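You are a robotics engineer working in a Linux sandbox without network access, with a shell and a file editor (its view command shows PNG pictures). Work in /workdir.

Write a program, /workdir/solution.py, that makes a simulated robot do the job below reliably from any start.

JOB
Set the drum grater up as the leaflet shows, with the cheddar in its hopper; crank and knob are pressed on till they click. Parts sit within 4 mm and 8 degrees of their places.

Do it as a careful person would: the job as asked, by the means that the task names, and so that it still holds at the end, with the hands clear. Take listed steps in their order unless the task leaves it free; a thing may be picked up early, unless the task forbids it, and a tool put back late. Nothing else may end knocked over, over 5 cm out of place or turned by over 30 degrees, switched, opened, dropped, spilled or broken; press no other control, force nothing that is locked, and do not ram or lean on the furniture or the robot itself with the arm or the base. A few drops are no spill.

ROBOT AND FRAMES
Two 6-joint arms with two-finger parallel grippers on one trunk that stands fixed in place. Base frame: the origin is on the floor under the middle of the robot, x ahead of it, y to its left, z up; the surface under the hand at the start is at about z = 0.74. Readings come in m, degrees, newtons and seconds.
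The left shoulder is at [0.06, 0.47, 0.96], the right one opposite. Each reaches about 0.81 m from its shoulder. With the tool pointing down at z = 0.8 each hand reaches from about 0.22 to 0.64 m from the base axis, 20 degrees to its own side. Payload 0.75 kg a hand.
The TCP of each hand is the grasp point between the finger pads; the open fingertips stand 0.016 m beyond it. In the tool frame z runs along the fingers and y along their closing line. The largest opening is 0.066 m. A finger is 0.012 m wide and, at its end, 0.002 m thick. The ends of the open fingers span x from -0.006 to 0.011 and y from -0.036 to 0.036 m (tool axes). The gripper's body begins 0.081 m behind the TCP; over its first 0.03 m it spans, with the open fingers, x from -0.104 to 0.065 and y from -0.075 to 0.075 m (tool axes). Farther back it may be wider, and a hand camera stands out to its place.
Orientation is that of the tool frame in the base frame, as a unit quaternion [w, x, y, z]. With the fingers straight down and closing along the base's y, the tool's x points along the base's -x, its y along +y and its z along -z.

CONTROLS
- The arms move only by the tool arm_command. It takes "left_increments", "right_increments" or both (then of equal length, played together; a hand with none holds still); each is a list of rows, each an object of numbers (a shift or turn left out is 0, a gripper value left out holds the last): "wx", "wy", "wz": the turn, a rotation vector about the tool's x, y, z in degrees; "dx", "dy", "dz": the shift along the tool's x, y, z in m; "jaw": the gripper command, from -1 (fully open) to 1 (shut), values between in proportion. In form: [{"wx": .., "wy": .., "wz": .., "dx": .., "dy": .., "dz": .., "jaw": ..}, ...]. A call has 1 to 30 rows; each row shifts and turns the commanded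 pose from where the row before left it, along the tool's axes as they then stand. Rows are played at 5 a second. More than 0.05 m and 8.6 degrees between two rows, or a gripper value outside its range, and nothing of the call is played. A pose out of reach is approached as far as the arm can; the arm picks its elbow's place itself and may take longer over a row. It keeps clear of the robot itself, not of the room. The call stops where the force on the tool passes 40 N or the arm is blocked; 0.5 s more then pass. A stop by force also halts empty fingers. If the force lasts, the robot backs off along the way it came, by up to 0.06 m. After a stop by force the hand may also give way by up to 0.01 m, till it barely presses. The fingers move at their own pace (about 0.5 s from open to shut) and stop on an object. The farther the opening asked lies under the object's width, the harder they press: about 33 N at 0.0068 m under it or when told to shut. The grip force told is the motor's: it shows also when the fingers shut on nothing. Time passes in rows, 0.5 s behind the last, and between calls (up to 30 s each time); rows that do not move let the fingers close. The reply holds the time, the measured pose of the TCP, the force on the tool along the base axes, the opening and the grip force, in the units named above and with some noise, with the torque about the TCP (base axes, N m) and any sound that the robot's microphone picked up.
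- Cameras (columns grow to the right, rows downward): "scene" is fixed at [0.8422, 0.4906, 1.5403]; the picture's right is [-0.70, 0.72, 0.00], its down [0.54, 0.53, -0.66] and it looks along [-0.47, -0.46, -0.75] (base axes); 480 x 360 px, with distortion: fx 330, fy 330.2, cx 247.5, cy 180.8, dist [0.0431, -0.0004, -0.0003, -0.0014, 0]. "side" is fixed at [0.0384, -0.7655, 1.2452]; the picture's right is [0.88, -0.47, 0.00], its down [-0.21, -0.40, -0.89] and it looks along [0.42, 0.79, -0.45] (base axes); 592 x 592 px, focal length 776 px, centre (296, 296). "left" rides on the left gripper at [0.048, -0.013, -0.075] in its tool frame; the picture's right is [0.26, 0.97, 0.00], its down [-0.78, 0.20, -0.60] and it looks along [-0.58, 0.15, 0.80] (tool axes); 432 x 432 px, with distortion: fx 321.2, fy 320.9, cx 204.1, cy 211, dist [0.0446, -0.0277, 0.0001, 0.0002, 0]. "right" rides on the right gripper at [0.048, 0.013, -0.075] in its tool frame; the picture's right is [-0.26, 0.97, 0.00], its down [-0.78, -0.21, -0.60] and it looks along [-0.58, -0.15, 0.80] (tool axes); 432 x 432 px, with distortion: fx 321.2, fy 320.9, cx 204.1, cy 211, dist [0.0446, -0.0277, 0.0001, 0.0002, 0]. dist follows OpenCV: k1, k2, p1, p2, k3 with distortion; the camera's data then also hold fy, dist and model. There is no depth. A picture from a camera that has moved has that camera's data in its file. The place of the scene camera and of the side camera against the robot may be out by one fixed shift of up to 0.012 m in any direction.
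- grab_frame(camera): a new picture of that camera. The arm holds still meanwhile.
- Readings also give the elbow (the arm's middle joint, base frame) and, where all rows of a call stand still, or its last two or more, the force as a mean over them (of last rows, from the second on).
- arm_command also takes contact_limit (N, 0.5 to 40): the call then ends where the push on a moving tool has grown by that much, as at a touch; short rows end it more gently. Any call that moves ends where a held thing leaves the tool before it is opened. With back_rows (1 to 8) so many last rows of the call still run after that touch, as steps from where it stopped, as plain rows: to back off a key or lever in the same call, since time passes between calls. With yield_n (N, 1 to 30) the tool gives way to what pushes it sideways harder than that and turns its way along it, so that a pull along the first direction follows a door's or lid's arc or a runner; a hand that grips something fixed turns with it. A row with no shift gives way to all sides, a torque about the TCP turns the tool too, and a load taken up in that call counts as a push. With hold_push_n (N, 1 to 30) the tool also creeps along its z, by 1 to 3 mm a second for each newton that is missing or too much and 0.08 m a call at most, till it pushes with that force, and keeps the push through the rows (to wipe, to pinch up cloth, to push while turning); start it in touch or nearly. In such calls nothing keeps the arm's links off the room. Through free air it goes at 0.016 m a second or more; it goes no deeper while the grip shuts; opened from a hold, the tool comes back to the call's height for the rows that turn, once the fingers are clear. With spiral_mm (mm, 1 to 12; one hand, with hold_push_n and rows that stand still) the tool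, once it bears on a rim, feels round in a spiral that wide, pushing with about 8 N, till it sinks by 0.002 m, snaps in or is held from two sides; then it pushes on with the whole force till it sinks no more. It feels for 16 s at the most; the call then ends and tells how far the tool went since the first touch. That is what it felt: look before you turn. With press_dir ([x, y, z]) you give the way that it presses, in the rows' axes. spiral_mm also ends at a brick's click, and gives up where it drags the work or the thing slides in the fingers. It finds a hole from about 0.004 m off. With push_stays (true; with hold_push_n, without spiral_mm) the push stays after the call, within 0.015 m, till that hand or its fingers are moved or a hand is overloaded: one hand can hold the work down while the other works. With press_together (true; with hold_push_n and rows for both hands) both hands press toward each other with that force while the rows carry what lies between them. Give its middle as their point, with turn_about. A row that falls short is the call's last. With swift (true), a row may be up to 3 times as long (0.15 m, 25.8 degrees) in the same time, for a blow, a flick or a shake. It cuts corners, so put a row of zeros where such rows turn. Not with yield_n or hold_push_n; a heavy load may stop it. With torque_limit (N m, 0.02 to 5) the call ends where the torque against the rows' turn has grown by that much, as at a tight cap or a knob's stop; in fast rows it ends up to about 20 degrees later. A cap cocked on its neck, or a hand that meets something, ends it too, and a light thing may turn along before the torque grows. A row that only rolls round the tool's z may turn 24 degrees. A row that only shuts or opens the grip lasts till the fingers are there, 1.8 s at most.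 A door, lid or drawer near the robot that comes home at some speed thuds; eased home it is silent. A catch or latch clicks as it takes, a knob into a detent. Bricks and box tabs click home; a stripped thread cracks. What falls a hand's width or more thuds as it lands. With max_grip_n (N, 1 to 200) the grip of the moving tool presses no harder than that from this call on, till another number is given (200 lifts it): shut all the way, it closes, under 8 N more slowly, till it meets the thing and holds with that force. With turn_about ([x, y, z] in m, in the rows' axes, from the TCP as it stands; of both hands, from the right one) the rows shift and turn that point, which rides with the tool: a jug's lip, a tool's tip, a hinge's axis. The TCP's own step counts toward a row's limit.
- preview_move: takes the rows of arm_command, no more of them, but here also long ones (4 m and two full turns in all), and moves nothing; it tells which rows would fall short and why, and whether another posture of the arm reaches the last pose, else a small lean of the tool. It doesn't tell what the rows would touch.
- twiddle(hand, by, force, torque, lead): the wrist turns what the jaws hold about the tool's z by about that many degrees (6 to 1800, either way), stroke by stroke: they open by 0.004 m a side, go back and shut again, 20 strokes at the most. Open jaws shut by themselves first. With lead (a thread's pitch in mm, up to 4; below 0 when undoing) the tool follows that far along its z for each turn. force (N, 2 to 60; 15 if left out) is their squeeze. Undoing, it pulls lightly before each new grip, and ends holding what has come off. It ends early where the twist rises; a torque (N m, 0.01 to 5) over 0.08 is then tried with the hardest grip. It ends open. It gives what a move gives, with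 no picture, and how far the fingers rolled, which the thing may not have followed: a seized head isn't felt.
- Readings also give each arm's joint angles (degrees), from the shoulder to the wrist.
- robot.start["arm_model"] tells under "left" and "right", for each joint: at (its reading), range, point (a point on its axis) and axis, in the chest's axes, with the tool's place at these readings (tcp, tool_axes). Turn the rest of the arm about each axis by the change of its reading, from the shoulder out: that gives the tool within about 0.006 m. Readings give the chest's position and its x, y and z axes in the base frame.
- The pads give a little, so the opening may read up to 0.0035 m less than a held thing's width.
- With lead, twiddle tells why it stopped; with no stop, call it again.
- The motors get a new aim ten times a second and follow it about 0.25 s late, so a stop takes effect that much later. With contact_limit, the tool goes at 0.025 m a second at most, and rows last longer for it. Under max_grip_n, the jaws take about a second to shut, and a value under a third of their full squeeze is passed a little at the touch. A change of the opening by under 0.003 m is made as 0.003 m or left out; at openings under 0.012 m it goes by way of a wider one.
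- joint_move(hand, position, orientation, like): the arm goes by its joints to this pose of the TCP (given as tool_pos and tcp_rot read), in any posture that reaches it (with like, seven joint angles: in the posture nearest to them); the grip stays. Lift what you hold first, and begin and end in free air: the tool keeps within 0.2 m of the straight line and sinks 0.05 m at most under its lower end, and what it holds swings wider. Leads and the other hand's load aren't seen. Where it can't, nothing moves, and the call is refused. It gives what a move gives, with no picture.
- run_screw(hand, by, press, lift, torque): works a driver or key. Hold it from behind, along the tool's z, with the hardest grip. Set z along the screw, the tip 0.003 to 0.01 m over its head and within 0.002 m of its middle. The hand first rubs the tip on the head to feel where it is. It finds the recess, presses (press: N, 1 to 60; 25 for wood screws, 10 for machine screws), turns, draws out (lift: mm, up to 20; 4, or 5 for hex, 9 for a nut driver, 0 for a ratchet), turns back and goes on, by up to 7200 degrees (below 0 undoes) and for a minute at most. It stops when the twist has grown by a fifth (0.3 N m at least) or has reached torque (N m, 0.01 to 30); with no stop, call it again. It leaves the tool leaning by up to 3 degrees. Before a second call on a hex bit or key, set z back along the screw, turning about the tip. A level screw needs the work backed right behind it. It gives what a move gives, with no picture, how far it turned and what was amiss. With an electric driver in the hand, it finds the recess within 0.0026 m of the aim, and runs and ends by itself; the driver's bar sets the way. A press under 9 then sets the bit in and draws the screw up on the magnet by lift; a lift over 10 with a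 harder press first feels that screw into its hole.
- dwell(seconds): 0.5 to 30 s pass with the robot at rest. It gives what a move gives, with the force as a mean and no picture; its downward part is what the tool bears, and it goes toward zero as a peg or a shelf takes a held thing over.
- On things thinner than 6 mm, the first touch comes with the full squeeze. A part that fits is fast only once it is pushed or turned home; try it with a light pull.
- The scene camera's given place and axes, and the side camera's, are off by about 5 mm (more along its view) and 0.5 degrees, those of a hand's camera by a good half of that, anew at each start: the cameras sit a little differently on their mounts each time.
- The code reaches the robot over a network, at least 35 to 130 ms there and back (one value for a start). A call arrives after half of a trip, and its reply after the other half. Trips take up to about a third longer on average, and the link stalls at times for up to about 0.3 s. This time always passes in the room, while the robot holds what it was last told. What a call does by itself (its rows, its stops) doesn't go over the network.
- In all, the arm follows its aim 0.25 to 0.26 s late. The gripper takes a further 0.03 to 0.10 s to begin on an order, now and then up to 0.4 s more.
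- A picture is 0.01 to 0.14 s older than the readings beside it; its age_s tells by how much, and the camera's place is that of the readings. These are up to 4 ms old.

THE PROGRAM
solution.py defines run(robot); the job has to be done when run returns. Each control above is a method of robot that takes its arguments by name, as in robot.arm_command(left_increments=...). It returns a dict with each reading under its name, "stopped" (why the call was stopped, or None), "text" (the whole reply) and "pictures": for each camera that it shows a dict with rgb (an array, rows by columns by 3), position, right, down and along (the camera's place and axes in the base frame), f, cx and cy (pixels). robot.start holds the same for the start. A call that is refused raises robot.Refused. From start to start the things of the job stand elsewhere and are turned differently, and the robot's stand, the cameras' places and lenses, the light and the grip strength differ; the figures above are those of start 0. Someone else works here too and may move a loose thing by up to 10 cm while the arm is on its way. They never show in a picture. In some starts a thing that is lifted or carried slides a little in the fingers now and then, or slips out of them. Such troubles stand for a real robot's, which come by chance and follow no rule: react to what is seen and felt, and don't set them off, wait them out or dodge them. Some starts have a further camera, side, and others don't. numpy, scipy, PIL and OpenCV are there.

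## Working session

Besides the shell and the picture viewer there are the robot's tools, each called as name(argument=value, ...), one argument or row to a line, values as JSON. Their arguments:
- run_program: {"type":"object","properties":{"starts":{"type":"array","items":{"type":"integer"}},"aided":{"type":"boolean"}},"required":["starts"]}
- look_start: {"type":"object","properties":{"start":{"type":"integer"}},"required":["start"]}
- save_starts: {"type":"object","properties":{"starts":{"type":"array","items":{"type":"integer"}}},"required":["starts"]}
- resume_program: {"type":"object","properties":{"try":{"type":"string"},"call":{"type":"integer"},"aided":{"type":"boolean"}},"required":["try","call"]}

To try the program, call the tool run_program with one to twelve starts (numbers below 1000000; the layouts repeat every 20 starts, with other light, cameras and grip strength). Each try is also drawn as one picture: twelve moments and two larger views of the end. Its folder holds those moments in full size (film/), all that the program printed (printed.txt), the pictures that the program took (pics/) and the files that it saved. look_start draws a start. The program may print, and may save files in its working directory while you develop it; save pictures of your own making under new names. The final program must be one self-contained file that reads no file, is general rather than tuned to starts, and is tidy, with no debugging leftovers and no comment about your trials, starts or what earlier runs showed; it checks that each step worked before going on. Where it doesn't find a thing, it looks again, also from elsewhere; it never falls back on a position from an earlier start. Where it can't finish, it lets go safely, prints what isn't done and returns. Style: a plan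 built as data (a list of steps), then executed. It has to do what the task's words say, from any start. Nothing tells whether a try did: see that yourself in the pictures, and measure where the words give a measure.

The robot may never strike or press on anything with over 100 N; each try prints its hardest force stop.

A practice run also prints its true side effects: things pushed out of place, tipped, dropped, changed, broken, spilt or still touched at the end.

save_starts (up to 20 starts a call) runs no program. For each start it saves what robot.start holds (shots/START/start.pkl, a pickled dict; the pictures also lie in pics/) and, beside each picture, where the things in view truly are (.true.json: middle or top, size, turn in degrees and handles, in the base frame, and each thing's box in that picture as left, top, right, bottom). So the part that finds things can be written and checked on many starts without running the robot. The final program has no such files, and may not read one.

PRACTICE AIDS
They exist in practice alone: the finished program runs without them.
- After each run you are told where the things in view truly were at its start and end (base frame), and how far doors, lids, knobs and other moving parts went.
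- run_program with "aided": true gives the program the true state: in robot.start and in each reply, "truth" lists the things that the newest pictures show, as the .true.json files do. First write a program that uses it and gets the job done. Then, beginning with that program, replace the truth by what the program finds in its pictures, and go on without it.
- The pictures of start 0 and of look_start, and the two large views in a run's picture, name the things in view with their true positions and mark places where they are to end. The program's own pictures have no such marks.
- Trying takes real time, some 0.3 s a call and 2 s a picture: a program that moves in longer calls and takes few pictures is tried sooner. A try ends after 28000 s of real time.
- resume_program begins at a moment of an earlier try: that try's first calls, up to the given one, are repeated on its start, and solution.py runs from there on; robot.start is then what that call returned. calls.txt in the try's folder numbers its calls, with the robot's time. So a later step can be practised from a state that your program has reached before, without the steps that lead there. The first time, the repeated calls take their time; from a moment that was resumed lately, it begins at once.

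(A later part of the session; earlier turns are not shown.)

View /workdir/v/a.png

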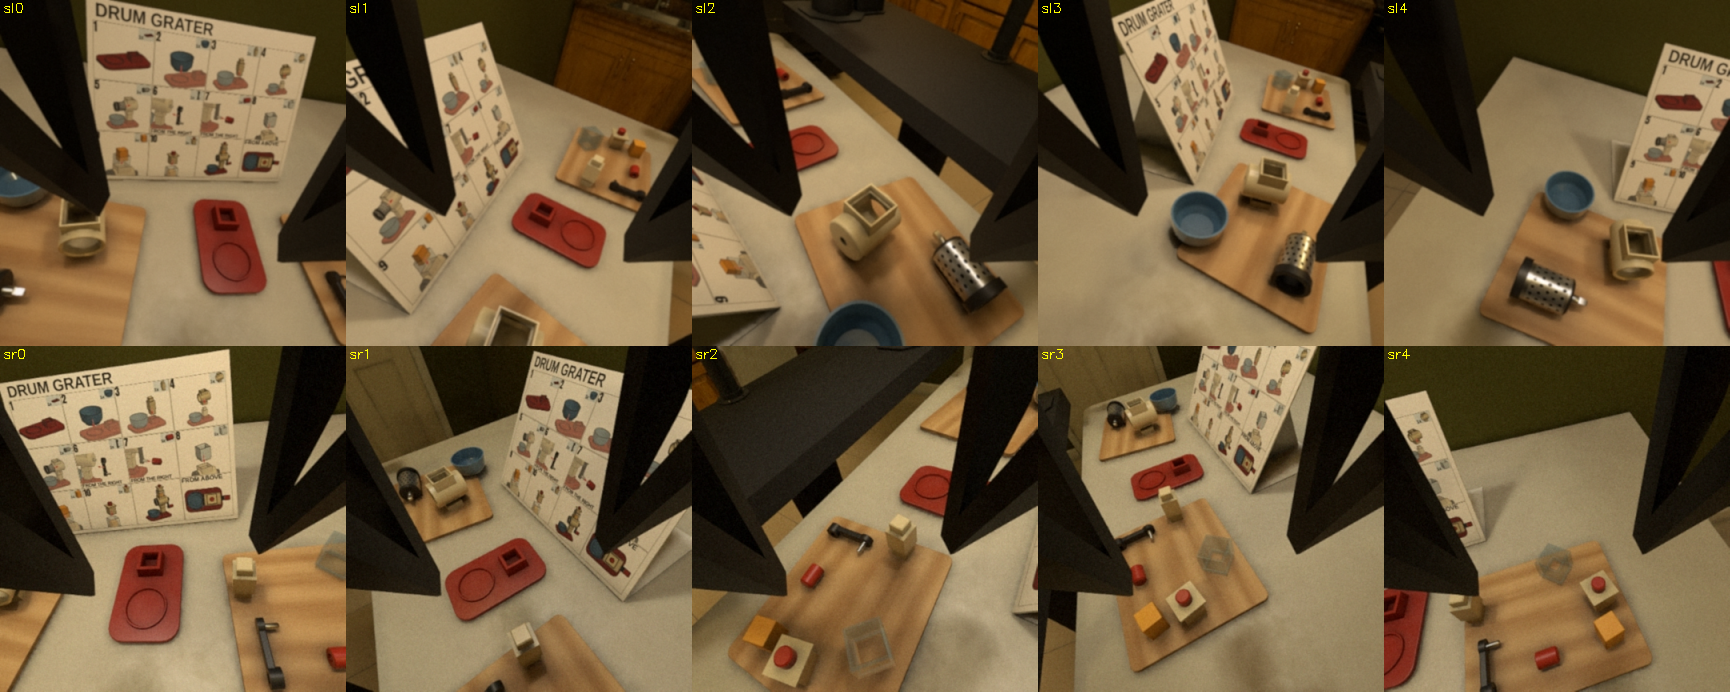

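View /workdir/v/b.png

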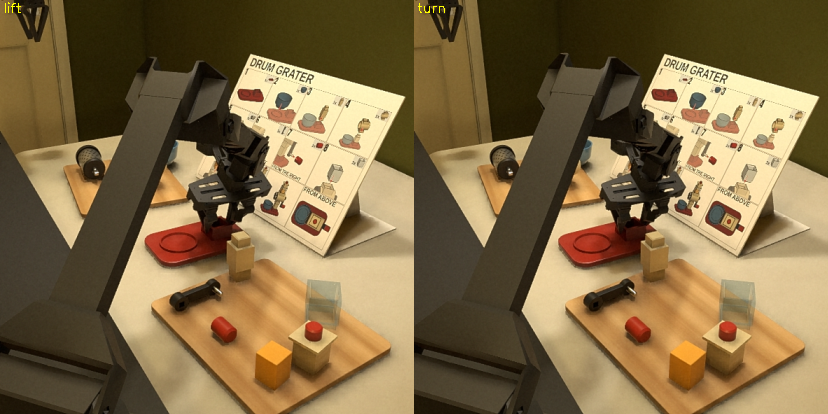

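```bash
cd /workdir && ls -la && cat kin0.py
```

```text
total 219768
drwxr-xr-x  8 agent agent      4096 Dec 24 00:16 .
drwxr-xr-x 22 root  root       4096 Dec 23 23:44 ..
-rw-r--r--  1 agent agent 162566456 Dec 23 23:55 b0.pkl
-rw-r--r--  1 agent agent  62349920 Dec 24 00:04 b1.pkl
-rw-r--r--  1 agent agent      4397 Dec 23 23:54 g0.py
-rw-r--r--  1 agent agent      6865 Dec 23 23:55 g1.py
-rw-r--r--  1 agent agent      4337 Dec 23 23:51 kin0.py
-rw-r--r--  1 agent agent      3076 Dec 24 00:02 m2.py
-rw-r--r--  1 agent agent       689 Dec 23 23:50 mont.py
drwxr-xr-x  2 agent agent      4096 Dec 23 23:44 pics
drwxr-xr-x 10 agent agent      4096 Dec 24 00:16 runs
drwxr-xr-x 22 agent agent      4096 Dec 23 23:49 shots
-rw-r--r--  1 agent agent      6093 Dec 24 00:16 solution.py
drwxr-xr-x  2 agent agent      4096 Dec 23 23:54 src
drwxr-xr-x  3 agent agent      4096 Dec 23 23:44 start0
-rw-r--r--  1 agent agent       770 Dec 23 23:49 t1.py
-rw-r--r--  1 agent agent       767 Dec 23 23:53 t2.py
-rw-r--r--  1 agent agent       500 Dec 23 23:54 t3.py
-rw-r--r--  1 agent agent      1181 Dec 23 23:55 t4.py
-rw-r--r--  1 agent agent      1375 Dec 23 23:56 t5.py
-rw-r--r--  1 agent agent      1215 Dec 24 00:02 t6.py
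-rw-r--r--  1 agent agent      1020 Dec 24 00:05 t7.py
-rw-r--r--  1 agent agent      1804 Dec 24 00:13 t8.py
drwxr-xr-x  2 agent agent      4096 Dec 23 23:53 v
-rw-r--r--  1 agent agent      1670 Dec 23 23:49 x0.py
import numpy as np, cv2, pickle, time
from scipy.spatial.transform import Rotation as Rot
def q2R(q): return Rot.from_quat([q[1],q[2],q[3],q[0]]).as_matrix()
def Rz(a):
    c,s=np.cos(np.radians(a)),np.sin(np.radians(a));return np.array([[c,-s,0],[s,c,0],[0,0,1.]])
def Ry(a):
    c,s=np.cos(np.radians(a)),np.sin(np.radians(a));return np.array([[c,0,s],[0,1.,0],[-s,0,c]])
def Rx(a):
    c,s=np.cos(np.radians(a)),np.sin(np.radians(a));return np.array([[1.,0,0],[0,c,-s],[0,s,c]])
DOWN=np.diag([-1.,1,-1])
SG={'right':1,'left':-1}
SH={'right':np.array([0.06,-0.47,0.9603]),'left':np.array([0.06,0.47,0.9603])}
LIM=np.array([[-175,175],[-104,70],[2,178],[-175,175],[-105,126],[-175,175.]])
UA=np.array([0.05955,0,0.3]);FA=0.3;HL=0.1997
def fk(h,q):
    s=SG[h];R1=Rz(s*q[0]);R3=R1@Ry(q[1]+q[2]);R=R3@Rz(s*q[3])@Ry(q[4])@Rz(s*q[5])
    return SH[h]+R1@Ry(q[1])@UA+R3[:,2]*FA+R[:,2]*HL,R
def jac(h,q):
    s=SG[h];R1=Rz(s*q[0]);R3=R1@Ry(q[1]+q[2]);R4=R3@Rz(s*q[3]);R=R4@Ry(q[4])
    e=SH[h]+R1@Ry(q[1])@UA;w=e+R3[:,2]*FA;p=w+R[:,2]*HL
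    ax=[s*R1[:,2],R1[:,1],R1[:,1],s*R3[:,2],R4[:,1],s*R[:,2]];pt=[SH[h],SH[h],e,w,w,w]
    return np.array([np.r_[np.cross(a,p-o),a] for a,o in zip(ax,pt)]).T
def ik(h,p,R,near=None):
    s=SG[h];w=p-R[:,2]*HL-SH[h]
    a=np.degrees(np.arctan2(w[1],w[0]));r=np.hypot(w[0],w[1]);d=np.linalg.norm(w);U=np.linalg.norm(UA)
    c=(d*d-U*U-FA*FA)/(2*U*FA)
    if abs(c)>1: return None
    b=np.arccos(c);off=np.degrees(np.arctan2(UA[0],UA[2]))
    q2=np.degrees(np.arctan2(r,w[2])-np.arctan2(FA*np.sin(b),U+FA*np.cos(b)))-off;q3=np.degrees(b)+off
    M=(Rz(a)@Ry(q2+q3)).T@R
    sg=1 if near is None or near[4]>=0 else -1
    q5=sg*np.degrees(np.arccos(np.clip(M[2,2],-1,1)));q4=np.degrees(np.arctan2(sg*M[1,2],sg*M[0,2]));q6=np.degrees(np.arctan2(sg*M[2,1],-sg*M[2,0]))
    return np.array([s*a,q2,q3,s*q4,q5,s*q6])
def okq(q,m=4): return q is not None and q[2]>25 and np.all(q>LIM[:,0]+m) and np.all(q<LIM[:,1]-m)
LOG=[]
CAMP={'left':np.array([0.048,-0.013,-0.075]),'right':np.array([0.048,0.013,-0.075])}
CAMA={'left':np.array([-.58,.15,.8]),'right':np.array([-.58,-.15,.8])}
class A:
    def __init__(s,robot,h):
        s.r=robot;s.h=h;s.last=robot.start
        s.p,s.R=s.meas();s.q=ik(h,s.p,s.R)
    def meas(s): return np.array(s.last[s.h+'_tool_pos']),q2R(s.last[s.h+'_tcp_rot'])
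    def qm(s): return np.array(s.last[s.h+'_joint angles'])[[0,1,3,4,5,6]]
    def play(s,poses,jaw=None,**kw):
        rows=[]
        for p,R in poses:
            d=s.R.T@(p-s.p);ww=np.degrees(Rot.from_matrix(s.R.T@R).as_rotvec())
            row=dict(dx=d[0],dy=d[1],dz=d[2],wx=ww[0],wy=ww[1],wz=ww[2])
            if jaw is not None: row['jaw']=jaw
            rows.append({k:float(x) for k,x in row.items()});s.p,s.R=p,R
        for i in range(0,len(rows),30):
            s.last=s.r.arm_command(**{s.h+'_increments':rows[i:i+30]},**kw)
            if s.last['stopped']: print('STOP',s.last['stopped']);break
        s.q=ik(s.h,s.p,s.R);s.log('move')
        return s.last
    def log(s,tag):
        LOG.append((tag,s.h,s.p,s.R,s.q,{k:v for k,v in s.last.items() if k not in('pictures',)}))
    def dwell(s,t=0.5):
        s.last=s.r.dwell(seconds=t);s.log('dwell')
    def goq(s,q,**kw):
        n=1
        while True:
            P=[fk(s.h,s.q+(q-s.q)*i/n) for i in range(n+1)]
            if all(np.linalg.norm(a[0]-b[0])<0.035 and Rot.from_matrix(a[1].T@b[1]).magnitude()<0.14 for a,b in zip(P,P[1:])): break
            n+=1
        return s.play(P[1:],**kw)
    def go(s,p,R,v=0.03,w=7,**kw):
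        p=np.array(p,float);rv=Rot.from_matrix(s.R.T@R).as_rotvec()
        n=max(1,int(np.ceil(max(np.linalg.norm(p-s.p)/v,np.degrees(np.linalg.norm(rv))/w))))
        return s.play([(s.p+(p-s.p)*i/n,s.R@Rot.from_rotvec(rv*i/n).as_matrix()) for i in range(1,n+1)],**kw)
    def snap(s,name,cam=None):
        g=s.r.grab_frame(camera=cam or s.h)
        pickle.dump(dict(pic=g['pictures'][cam or s.h],truth=g.get('truth'),read={k:v for k,v in s.last.items() if k!='pictures'},hand=s.h),open(name+'.pkl','wb'))
        cv2.imwrite(name+'.png',g['pictures'][cam or s.h]['rgb'][:,:,::-1])
    def view(s,name,tgt,R,dist,zmin=0.86):
        p=np.array(tgt)-R@(CAMA[s.h]*dist+CAMP[s.h]);p[2]=max(p[2],zmin);q=ik(s.h,p,R)
        if not okq(q): print('unreachable',name,q);return
        s.goq(q);s.dwell();s.snap(name)
```

```bash
cd /workdir && cat src/_head.py src/a_geom.py && cat m2.py
```

```text
import cv2
import numpy as np
from scipy.spatial import cKDTree
from scipy.spatial.transform import Rotation

MM = 0.001
TABLE, WOOD, RED, CREAM, ORANGE, BLUE, BLACK, STEEL, GLASS = range(9)

# ---------------------------------------------------------------- poses

def rot(axis, degrees):
    """Rotation matrix about a coordinate axis (0, 1, 2) or about a vector."""
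    axis = np.eye(3)[axis] if np.isscalar(axis) else unit(axis)
    return cv2.Rodrigues(axis * np.radians(degrees))[0]


def unit(v):
    v = np.asarray(v, float)
    return v / np.maximum(np.linalg.norm(v, axis=-1, keepdims=True), 1e-12)


def pose(R=None, p=(0, 0, 0)):
    T = np.eye(4)
    if R is not None:
        T[:3, :3] = R
    T[:3, 3] = p
    return T


def shift(x, y, z):
    return pose(None, (x, y, z))


def inv(T):
    return pose(T[:3, :3].T, -T[:3, :3].T @ T[:3, 3])


def apply(T, points):
    return np.asarray(points) @ T[:3, :3].T + T[:3, 3]


def moved(T, by):
    return pose(T[:3, :3], T[:3, 3] + by)


def rotvec(R):
    v = 0.5 * np.array([R[2, 1] - R[1, 2], R[0, 2] - R[2, 0], R[1, 0] - R[0, 1]])
    sine, cosine = np.linalg.norm(v), 0.5 * (np.trace(R) - 1)
    if cosine < -0.99:
        return Rotation.from_matrix(R).as_rotvec()
    return v * (np.arctan2(sine, cosine) / sine if sine > 1e-12 else 1.0)


def nudged(T, d):
    """T shifted by d[:3] and turned about its own origin by d[3:], both in the outer frame."""
    return pose(cv2.Rodrigues(np.array(d[3:], float))[0] @ T[:3, :3], T[:3, 3] + d[:3])


def delta(A, B):
    """The nudge that takes B to A."""
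    return np.concatenate([A[:3, 3] - B[:3, 3], rotvec(A[:3, :3] @ B[:3, :3].T)])


def apart(A, B):
    """Distance and angle (degrees) between two poses."""
    d = delta(A, B)
    return np.linalg.norm(d[:3]), np.degrees(np.linalg.norm(d[3:]))


def skew(v):
    return np.array([[0, -v[2], v[1]], [v[2], 0, -v[0]], [-v[1], v[0], 0]])


# ---------------------------------------------------------------- solid models

class Piece:
    """A convex solid lofted between two outlines (mm) along an axis; paint None cuts it away."""

    def __init__(self, paint, low, high, z0, z1, at=(0, 0), axis=2):
        def lift(outline, z):
            flat = np.column_stack([outline + at, np.full(len(outline), z)])
            return np.roll(flat, (axis + 1) % 3, axis=1) * MM

        self.paint = paint
        self.low, self.high = lift(low, z0), lift(high, z1)
        self.sides = unit(np.cross(np.roll(self.low, -1, 0) - self.low, self.high - self.low))
        up = np.eye(3)[axis]
        self.normals = np.vstack([self.sides, -up, up])
        self.offsets = np.r_[(self.sides * self.low).sum(1), -z0 * MM, z1 * MM]


def rectangle(a, b):
    return np.array([[a, b], [-a, b], [-a, -b], [a, -b]]) / 2


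def circle(diameter, corners=36):
    a = (np.arange(corners) + 0.5) * 2 * np.pi / corners
    return np.column_stack([np.cos(a), np.sin(a)]) * diameter / (1 + np.cos(np.pi / corners))


def block(paint, a, b, z0, z1, at=(0, 0), axis=2, grow=0):
    return Piece(paint, rectangle(a, b), rectangle(a + grow, b + grow), z0, z1, at, axis)


def disc(paint, diameter, z0, z1, at=(0, 0), axis=2, grow=0):
    corners = 36 if diameter > 30 else 20
    return Piece(paint, circle(diameter, corners), circle(diameter + grow, corners), z0, z1, at, axis)


def plate(paint, a, b, radius, z0, z1, grow=0):
    middles = np.repeat(rectangle(a - 2 * radius, b - 2 * radius), 5, axis=0)
    angles = np.radians(np.repeat(np.arange(4) * 90, 5) + np.tile(np.linspace(0, 90, 5), 4))
    arcs = np.column_stack([np.cos(angles), np.sin(angles)])
    return Piece(paint, middles + arcs * radius, middles + arcs * (radius + grow / 2), z0, z1)


class Shape:
    """Pieces added and cut in their order, with sample points on the edges and on the surface."""

    def __init__(self, pieces, spacing=2.5 * MM):
        self.pieces, self.spacing = pieces, spacing
        self.normals = np.vstack([p.normals for p in pieces]).astype(np.float32)
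        self.offsets = np.concatenate([p.offsets for p in pieces]).astype(np.float32)
        self.starts = np.cumsum([0] + [len(p.offsets) for p in pieces[:-1]])
        self.paints = np.array([-1 if p.paint is None else p.paint for p in pieces])
        self.corners = np.vstack([np.vstack([p.low, p.high]) for p in pieces if p.paint is not None])
        self.middle = (self.corners.min(0) + self.corners.max(0)) / 2
        self.radius = np.linalg.norm(self.corners - self.middle, axis=1).max()
        self._sample_edges()
        self._sample_skin()

    def _depths(self, points):
        heights = self.normals @ np.asarray(points, np.float32).T - self.offsets[:, None]
        return np.array([rows.max(0) for rows in np.split(heights, self.starts[1:])])

    def _paint_of(self, within):
        paint = np.full(within.shape[1:], -1)
        for k, colour in enumerate(self.paints):
            paint[within[k]] = colour
        return paint

    def paint_at(self, points):
        """The paint of the solid at each point, -1 in the air."""
        return self._paint_of(self._depths(points) < 0)

    def distance(self, points):
        """A lower bound of each point's distance from the solid, negative inside."""
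        out = np.full(len(points), np.inf)
        for depth, colour in zip(self._depths(points), self.paints):
            out = np.minimum(out, depth) if colour >= 0 else np.maximum(out, -depth)
        return out

    def hides(self, eye, points, slack=0.8 * MM):
        """Whether the solid lies between the eye and each point."""
        rays = points - eye
        length = np.linalg.norm(rays, axis=1)
        rays = rays / length[:, None]
        ahead = rays @ (self.middle - eye)
        near = (np.sum((self.middle - eye) ** 2) - ahead ** 2 < self.radius ** 2) & (ahead - self.radius < length)
        hidden = np.zeros(len(points), bool)
        if near.any():
            slope = self.normals @ rays[near].T.astype(np.float32) + np.float32(1e-12)
            t = (self.offsets - self.normals @ eye.astype(np.float32))[:, None] / slope
            enter = np.array([r.max(0) for r in np.split(np.where(slope < 0, t, 0), self.starts[1:])])
            leave = np.array([r.min(0) for r in np.split(np.where(slope > 0, t, 9), self.starts[1:])])
            probe = np.where(self.paints[:, None] >= 0, enter, leave) + 5e-5
            solid = self._paint_of((probe > enter[:, None]) & (probe < leave[:, None])) >= 0
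            hidden[near] = (solid & (probe < length[near] - slack)).any(0)
        return hidden

    def _sample_edges(self):
        rows, lines = [], 0
        for piece in self.pieces:
            is_round = len(piece.low) > 8
            for ring in (piece.low, piece.high):
                for a, b in zip(ring, np.roll(ring, -1, 0)):
                    rows.append((a, b, lines, np.zeros(3), np.zeros(3)))
                    lines += not is_round
                lines += 1
            for a, b, before, after in zip(piece.low, piece.high, np.roll(piece.sides, 1, 0), piece.sides):
                rows.append((a, b, lines, before * is_round, after * is_round))
                lines += 1
        a, b, line, before, after = (np.array(column) for column in zip(*rows))
        counts = np.maximum(1, np.round(np.linalg.norm(b - a, axis=1) / self.spacing)).astype(int)
        row = np.repeat(np.arange(len(a)), counts)
        share = np.concatenate([(np.arange(n) + 0.5) / n for n in counts])
        points, along = a[row] + (b - a)[row] * share[:, None], unit(b - a)[row]
        # A ring of probes round each sample tells whether the finished solid has an edge there.
        u = unit(np.cross(along, np.eye(3)[np.abs(along).argmin(1)]))
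        angles = (np.arange(24) + 0.5) * np.pi / 12
        spokes = u[:, None] * np.cos(angles)[:, None] + np.cross(along, u)[:, None] * np.sin(angles)[:, None]
        paint = np.stack([self.paint_at(points + 0.2 * MM * spokes[:, k]) for k in range(24)], 1)
        filled = paint >= 0
        index = np.arange(len(points))
        first = (filled & ~np.roll(filled, 1, 1)).argmax(1)
        last = (filled & ~np.roll(filled, -1, 1)).argmax(1)
        amount, smooth = filled.sum(1), before[row].any(1)
        crease = (np.abs(amount - 12) > 1) | (paint[index, first] != paint[index, last])
        keep = (amount > 1) & (amount < 23) & np.where(smooth, np.abs(amount - 12) <= 2, crease)
        twins = cKDTree(np.c_[points, np.abs(along) * 0.01]).query_pairs(0.3 * MM, output_type='ndarray')
        keep[twins[keep[twins[:, 0]], 1]] = False
        self.edge, self.along, self.line = points[keep], along[keep], line[row][keep]
        self.outward = -unit((spokes * filled[..., None]).sum(1))[keep]
        self.before, self.after, self.smooth = before[row][keep], after[row][keep], smooth[keep]
        self.edge_paint = paint[index, first][keep]
        self.src = (row[keep], share[keep])  #DEV

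    def _sample_skin(self):
        rng = np.random.default_rng(0)
        points, normals = [], []
        for piece in self.pieces:
            a, b = piece.low, piece.high
            c, d = np.roll(a, -1, 0), np.roll(b, -1, 0)
            faces = [(a, c, d, piece.sides), (a, d, b, piece.sides),
                     (a, c, a * 0 + a.mean(0), a * 0 + piece.normals[-2]),
                     (b, d, b * 0 + b.mean(0), b * 0 + piece.normals[-1])]
            p, q, r, n = (np.vstack(column) for column in zip(*faces))
            area = np.linalg.norm(np.cross(q - p, r - p), axis=1) / 2
            pick = rng.choice(len(area), int(area.sum() / (1.6 * self.spacing) ** 2) + 1, p=area / area.sum())
            w = rng.dirichlet(np.ones(3), len(pick))
            points.append(p[pick] * w[:, :1] + q[pick] * w[:, 1:2] + r[pick] * w[:, 2:])
            normals.append(n[pick] * (-1 if piece.paint is None else 1))
        points, normals = np.vstack(points), np.vstack(normals)
        paint = self.paint_at(points - 0.1 * MM * normals)
        keep = rng.permutation(np.flatnonzero((paint >= 0) & (self.paint_at(points + 0.1 * MM * normals) < 0)))
        self.skin, self.skin_normal, self.skin_paint = points[keep], normals[keep], paint[keep]

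    def edges_from(self, eye, clear=False):
        """Indices of the edge samples that show from the eye; a clear solid hides none."""
        rays = self.edge - eye
        turning = (rays * self.before).sum(1) * (rays * self.after).sum(1) < 0
        index = np.flatnonzero(~self.smooth | turning)
        if clear:
            return index
        return index[~self.hides(eye, self.edge[index] + 0.25 * MM * self.outward[index])]


from g1 import *
D=dict(b_t=12,b_r=25,b_rx=-37.5,b_ro=68,b_ri=62,b_rh=16,b_sx=40,b_so=40,b_si=28,b_sf=12,b_c=1.5,b_L=180,b_W=112,
 p_a=26,p_h1=22,p_h2=62,p_b=22,p_c=1.5,p_w=32,
 r_zc=50,r_in=52,r_to=48,r_ti=43,r_tx=-3,r_fo=34,r_fy=34,r_fh=14,r_nx=30,r_ny=24,r_wall=33,r_hole=13,r_led=82,r_tj=38,r_c=1.5,r_d=60,r_x0=-39,r_x1=39,
 d_fl=14,d_b=49.5,d_b1=77,d_b2=81.5,d_c=1.5,d_sh=11.5,d_s1=93,d_sq=8,d_in=44,d_D=56,
 h_s=42,h_sh=9,h_i=36,h_o=46,h_h=52,u_b=33,u_h=40,u_f=44,u_k=21,u_c=1.5,u_w=44,e_w=32,e_h=42,
 w_i=85,w_f=59,w_fh=5,w_k=76,w_kh=9,w_m=85,w_mh=18,w_o=91,
 c_hh=15,c_bd=24,c_bh=9,c_aw=16,c_a1=8,c_pd=8,c_sq=9,c_hd=24,c_px=31,c_hx=-31,c_pl=30,k_h=10,k_c=1,k_c2=2,k_d=24,k_l=33,o_r=12)
def models(D):
    g=type('g',(),D)
    zi=g.r_zc+np.sqrt(g.r_d**2/4-(g.r_to/2)**2);a=(0,g.r_zc);t=(g.r_tx,0)
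    return {
 'base':[plate(RED,g.b_L,g.b_W,g.b_r,0,g.b_t-g.b_c),plate(RED,g.b_L,g.b_W,g.b_r,g.b_t-g.b_c,g.b_t,-2*g.b_c),disc(RED,g.b_ro,g.b_t,g.b_rh,(g.b_rx,0)),disc(None,g.b_ri,g.b_t,g.b_rh,(g.b_rx,0)),block(RED,g.b_so,g.b_so,g.b_t,34,(g.b_sx,0)),block(None,g.b_si,g.b_si,g.b_sf,34,(g.b_sx,0))],
 'post':[block(CREAM,g.p_a,g.p_a,0,g.p_h1),block(CREAM,g.p_w,g.p_w,g.p_h1,g.p_h2),block(CREAM,g.p_b,g.p_b,g.p_h2,78-g.p_c),block(CREAM,g.p_b,g.p_b,78-g.p_c,78,grow=-2*g.p_c)],
 'barrel':[disc(CREAM,g.r_d,g.r_x0,g.r_tx-g.r_to/2,a,0),disc(CREAM,g.r_d,g.r_tx-g.r_to/2,g.r_tx+g.r_to/2,a,0),disc(CREAM,g.r_d,g.r_tx+g.r_to/2,g.r_x1-g.r_c,a,0),disc(CREAM,g.r_d,g.r_x1-g.r_c,g.r_x1,a,0,-2*g.r_c),block(CREAM,g.r_to,g.r_to,zi,92,t),block(CREAM,g.r_fo,g.r_fy,0,g.r_fh,t),block(CREAM,g.r_nx,g.r_ny,g.r_fh,26,t),
    disc(None,g.r_in,g.r_x0,g.r_wall,a,0),disc(None,g.r_hole,g.r_wall,g.r_x1,a,0),block(None,g.r_ti,g.r_ti,g.r_led,92,t),block(None,g.r_tj,g.r_tj,g.r_zc,g.r_led,t)],
 'drum':[disc(BLACK,g.d_D,0,g.d_fl),disc(STEEL,g.d_b,g.d_fl,g.d_b1),disc(BLACK,g.d_b,g.d_b1,g.d_b2-g.d_c),disc(BLACK,g.d_b,g.d_b2-g.d_c,g.d_b2,grow=-2*g.d_c),disc(STEEL,g.d_sh,g.d_b2,g.d_s1),block(STEEL,g.d_sq,g.d_sq,g.d_s1,107),disc(None,g.d_in,0,g.d_b1-2)],
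 'hopper':[block(GLASS,g.h_s,g.h_s,0,g.h_sh),block(GLASS,g.h_o,g.h_o,g.h_sh,g.h_h),block(None,g.h_i,g.h_i,0,g.h_h)],
 'cheddar':[block(ORANGE,g.e_w,g.e_w,0,g.e_h)],
 'pusher':[block(CREAM,g.u_b,g.u_b,0,g.u_h),block(CREAM,g.u_w,g.u_w,g.u_h,g.u_f),disc(RED,g.u_k,g.u_f,60-g.u_c),disc(RED,g.u_k,60-g.u_c,60,grow=-2*g.u_c)],
 'bowl':[disc(BLUE,g.w_f,0,g.w_fh),disc(BLUE,g.w_f,g.w_fh,g.w_kh,grow=g.w_k-g.w_f),disc(BLUE,g.w_k,g.w_kh,g.w_mh,grow=g.w_m-g.w_k),disc(BLUE,g.w_m,g.w_mh,46,grow=g.w_o-g.w_m),disc(None,g.w_m-8,g.w_mh-4,46,grow=g.w_i-g.w_m+8)],
 'crank':[disc(BLACK,g.c_hd,0,g.c_hh,(g.c_hx,0)),disc(BLACK,g.c_bd,0,g.c_bh,(g.c_px,0)),block(BLACK,62,g.c_aw,0,g.c_a1),disc(STEEL,g.c_pd,g.c_bh,g.c_pl,(g.c_px,0)),block(None,g.c_sq,g.c_sq,0,g.c_hh,(g.c_hx,0))],
 'knob':[disc(RED,g.k_d-2*g.k_c,0,g.k_c,grow=2*g.k_c),disc(RED,g.k_d,g.k_c,g.k_l-g.k_c2),disc(RED,g.k_d,g.k_l-g.k_c2,g.k_l,grow=-2*g.k_c2),disc(None,g.k_h,0,22)],
 'board':[plate(WOOD,270,230,g.o_r,0,12)]}
def shapes(D): return {k:Shape(v,SP.get(k,2.5*MM)) for k,v in models(D).items()}
```

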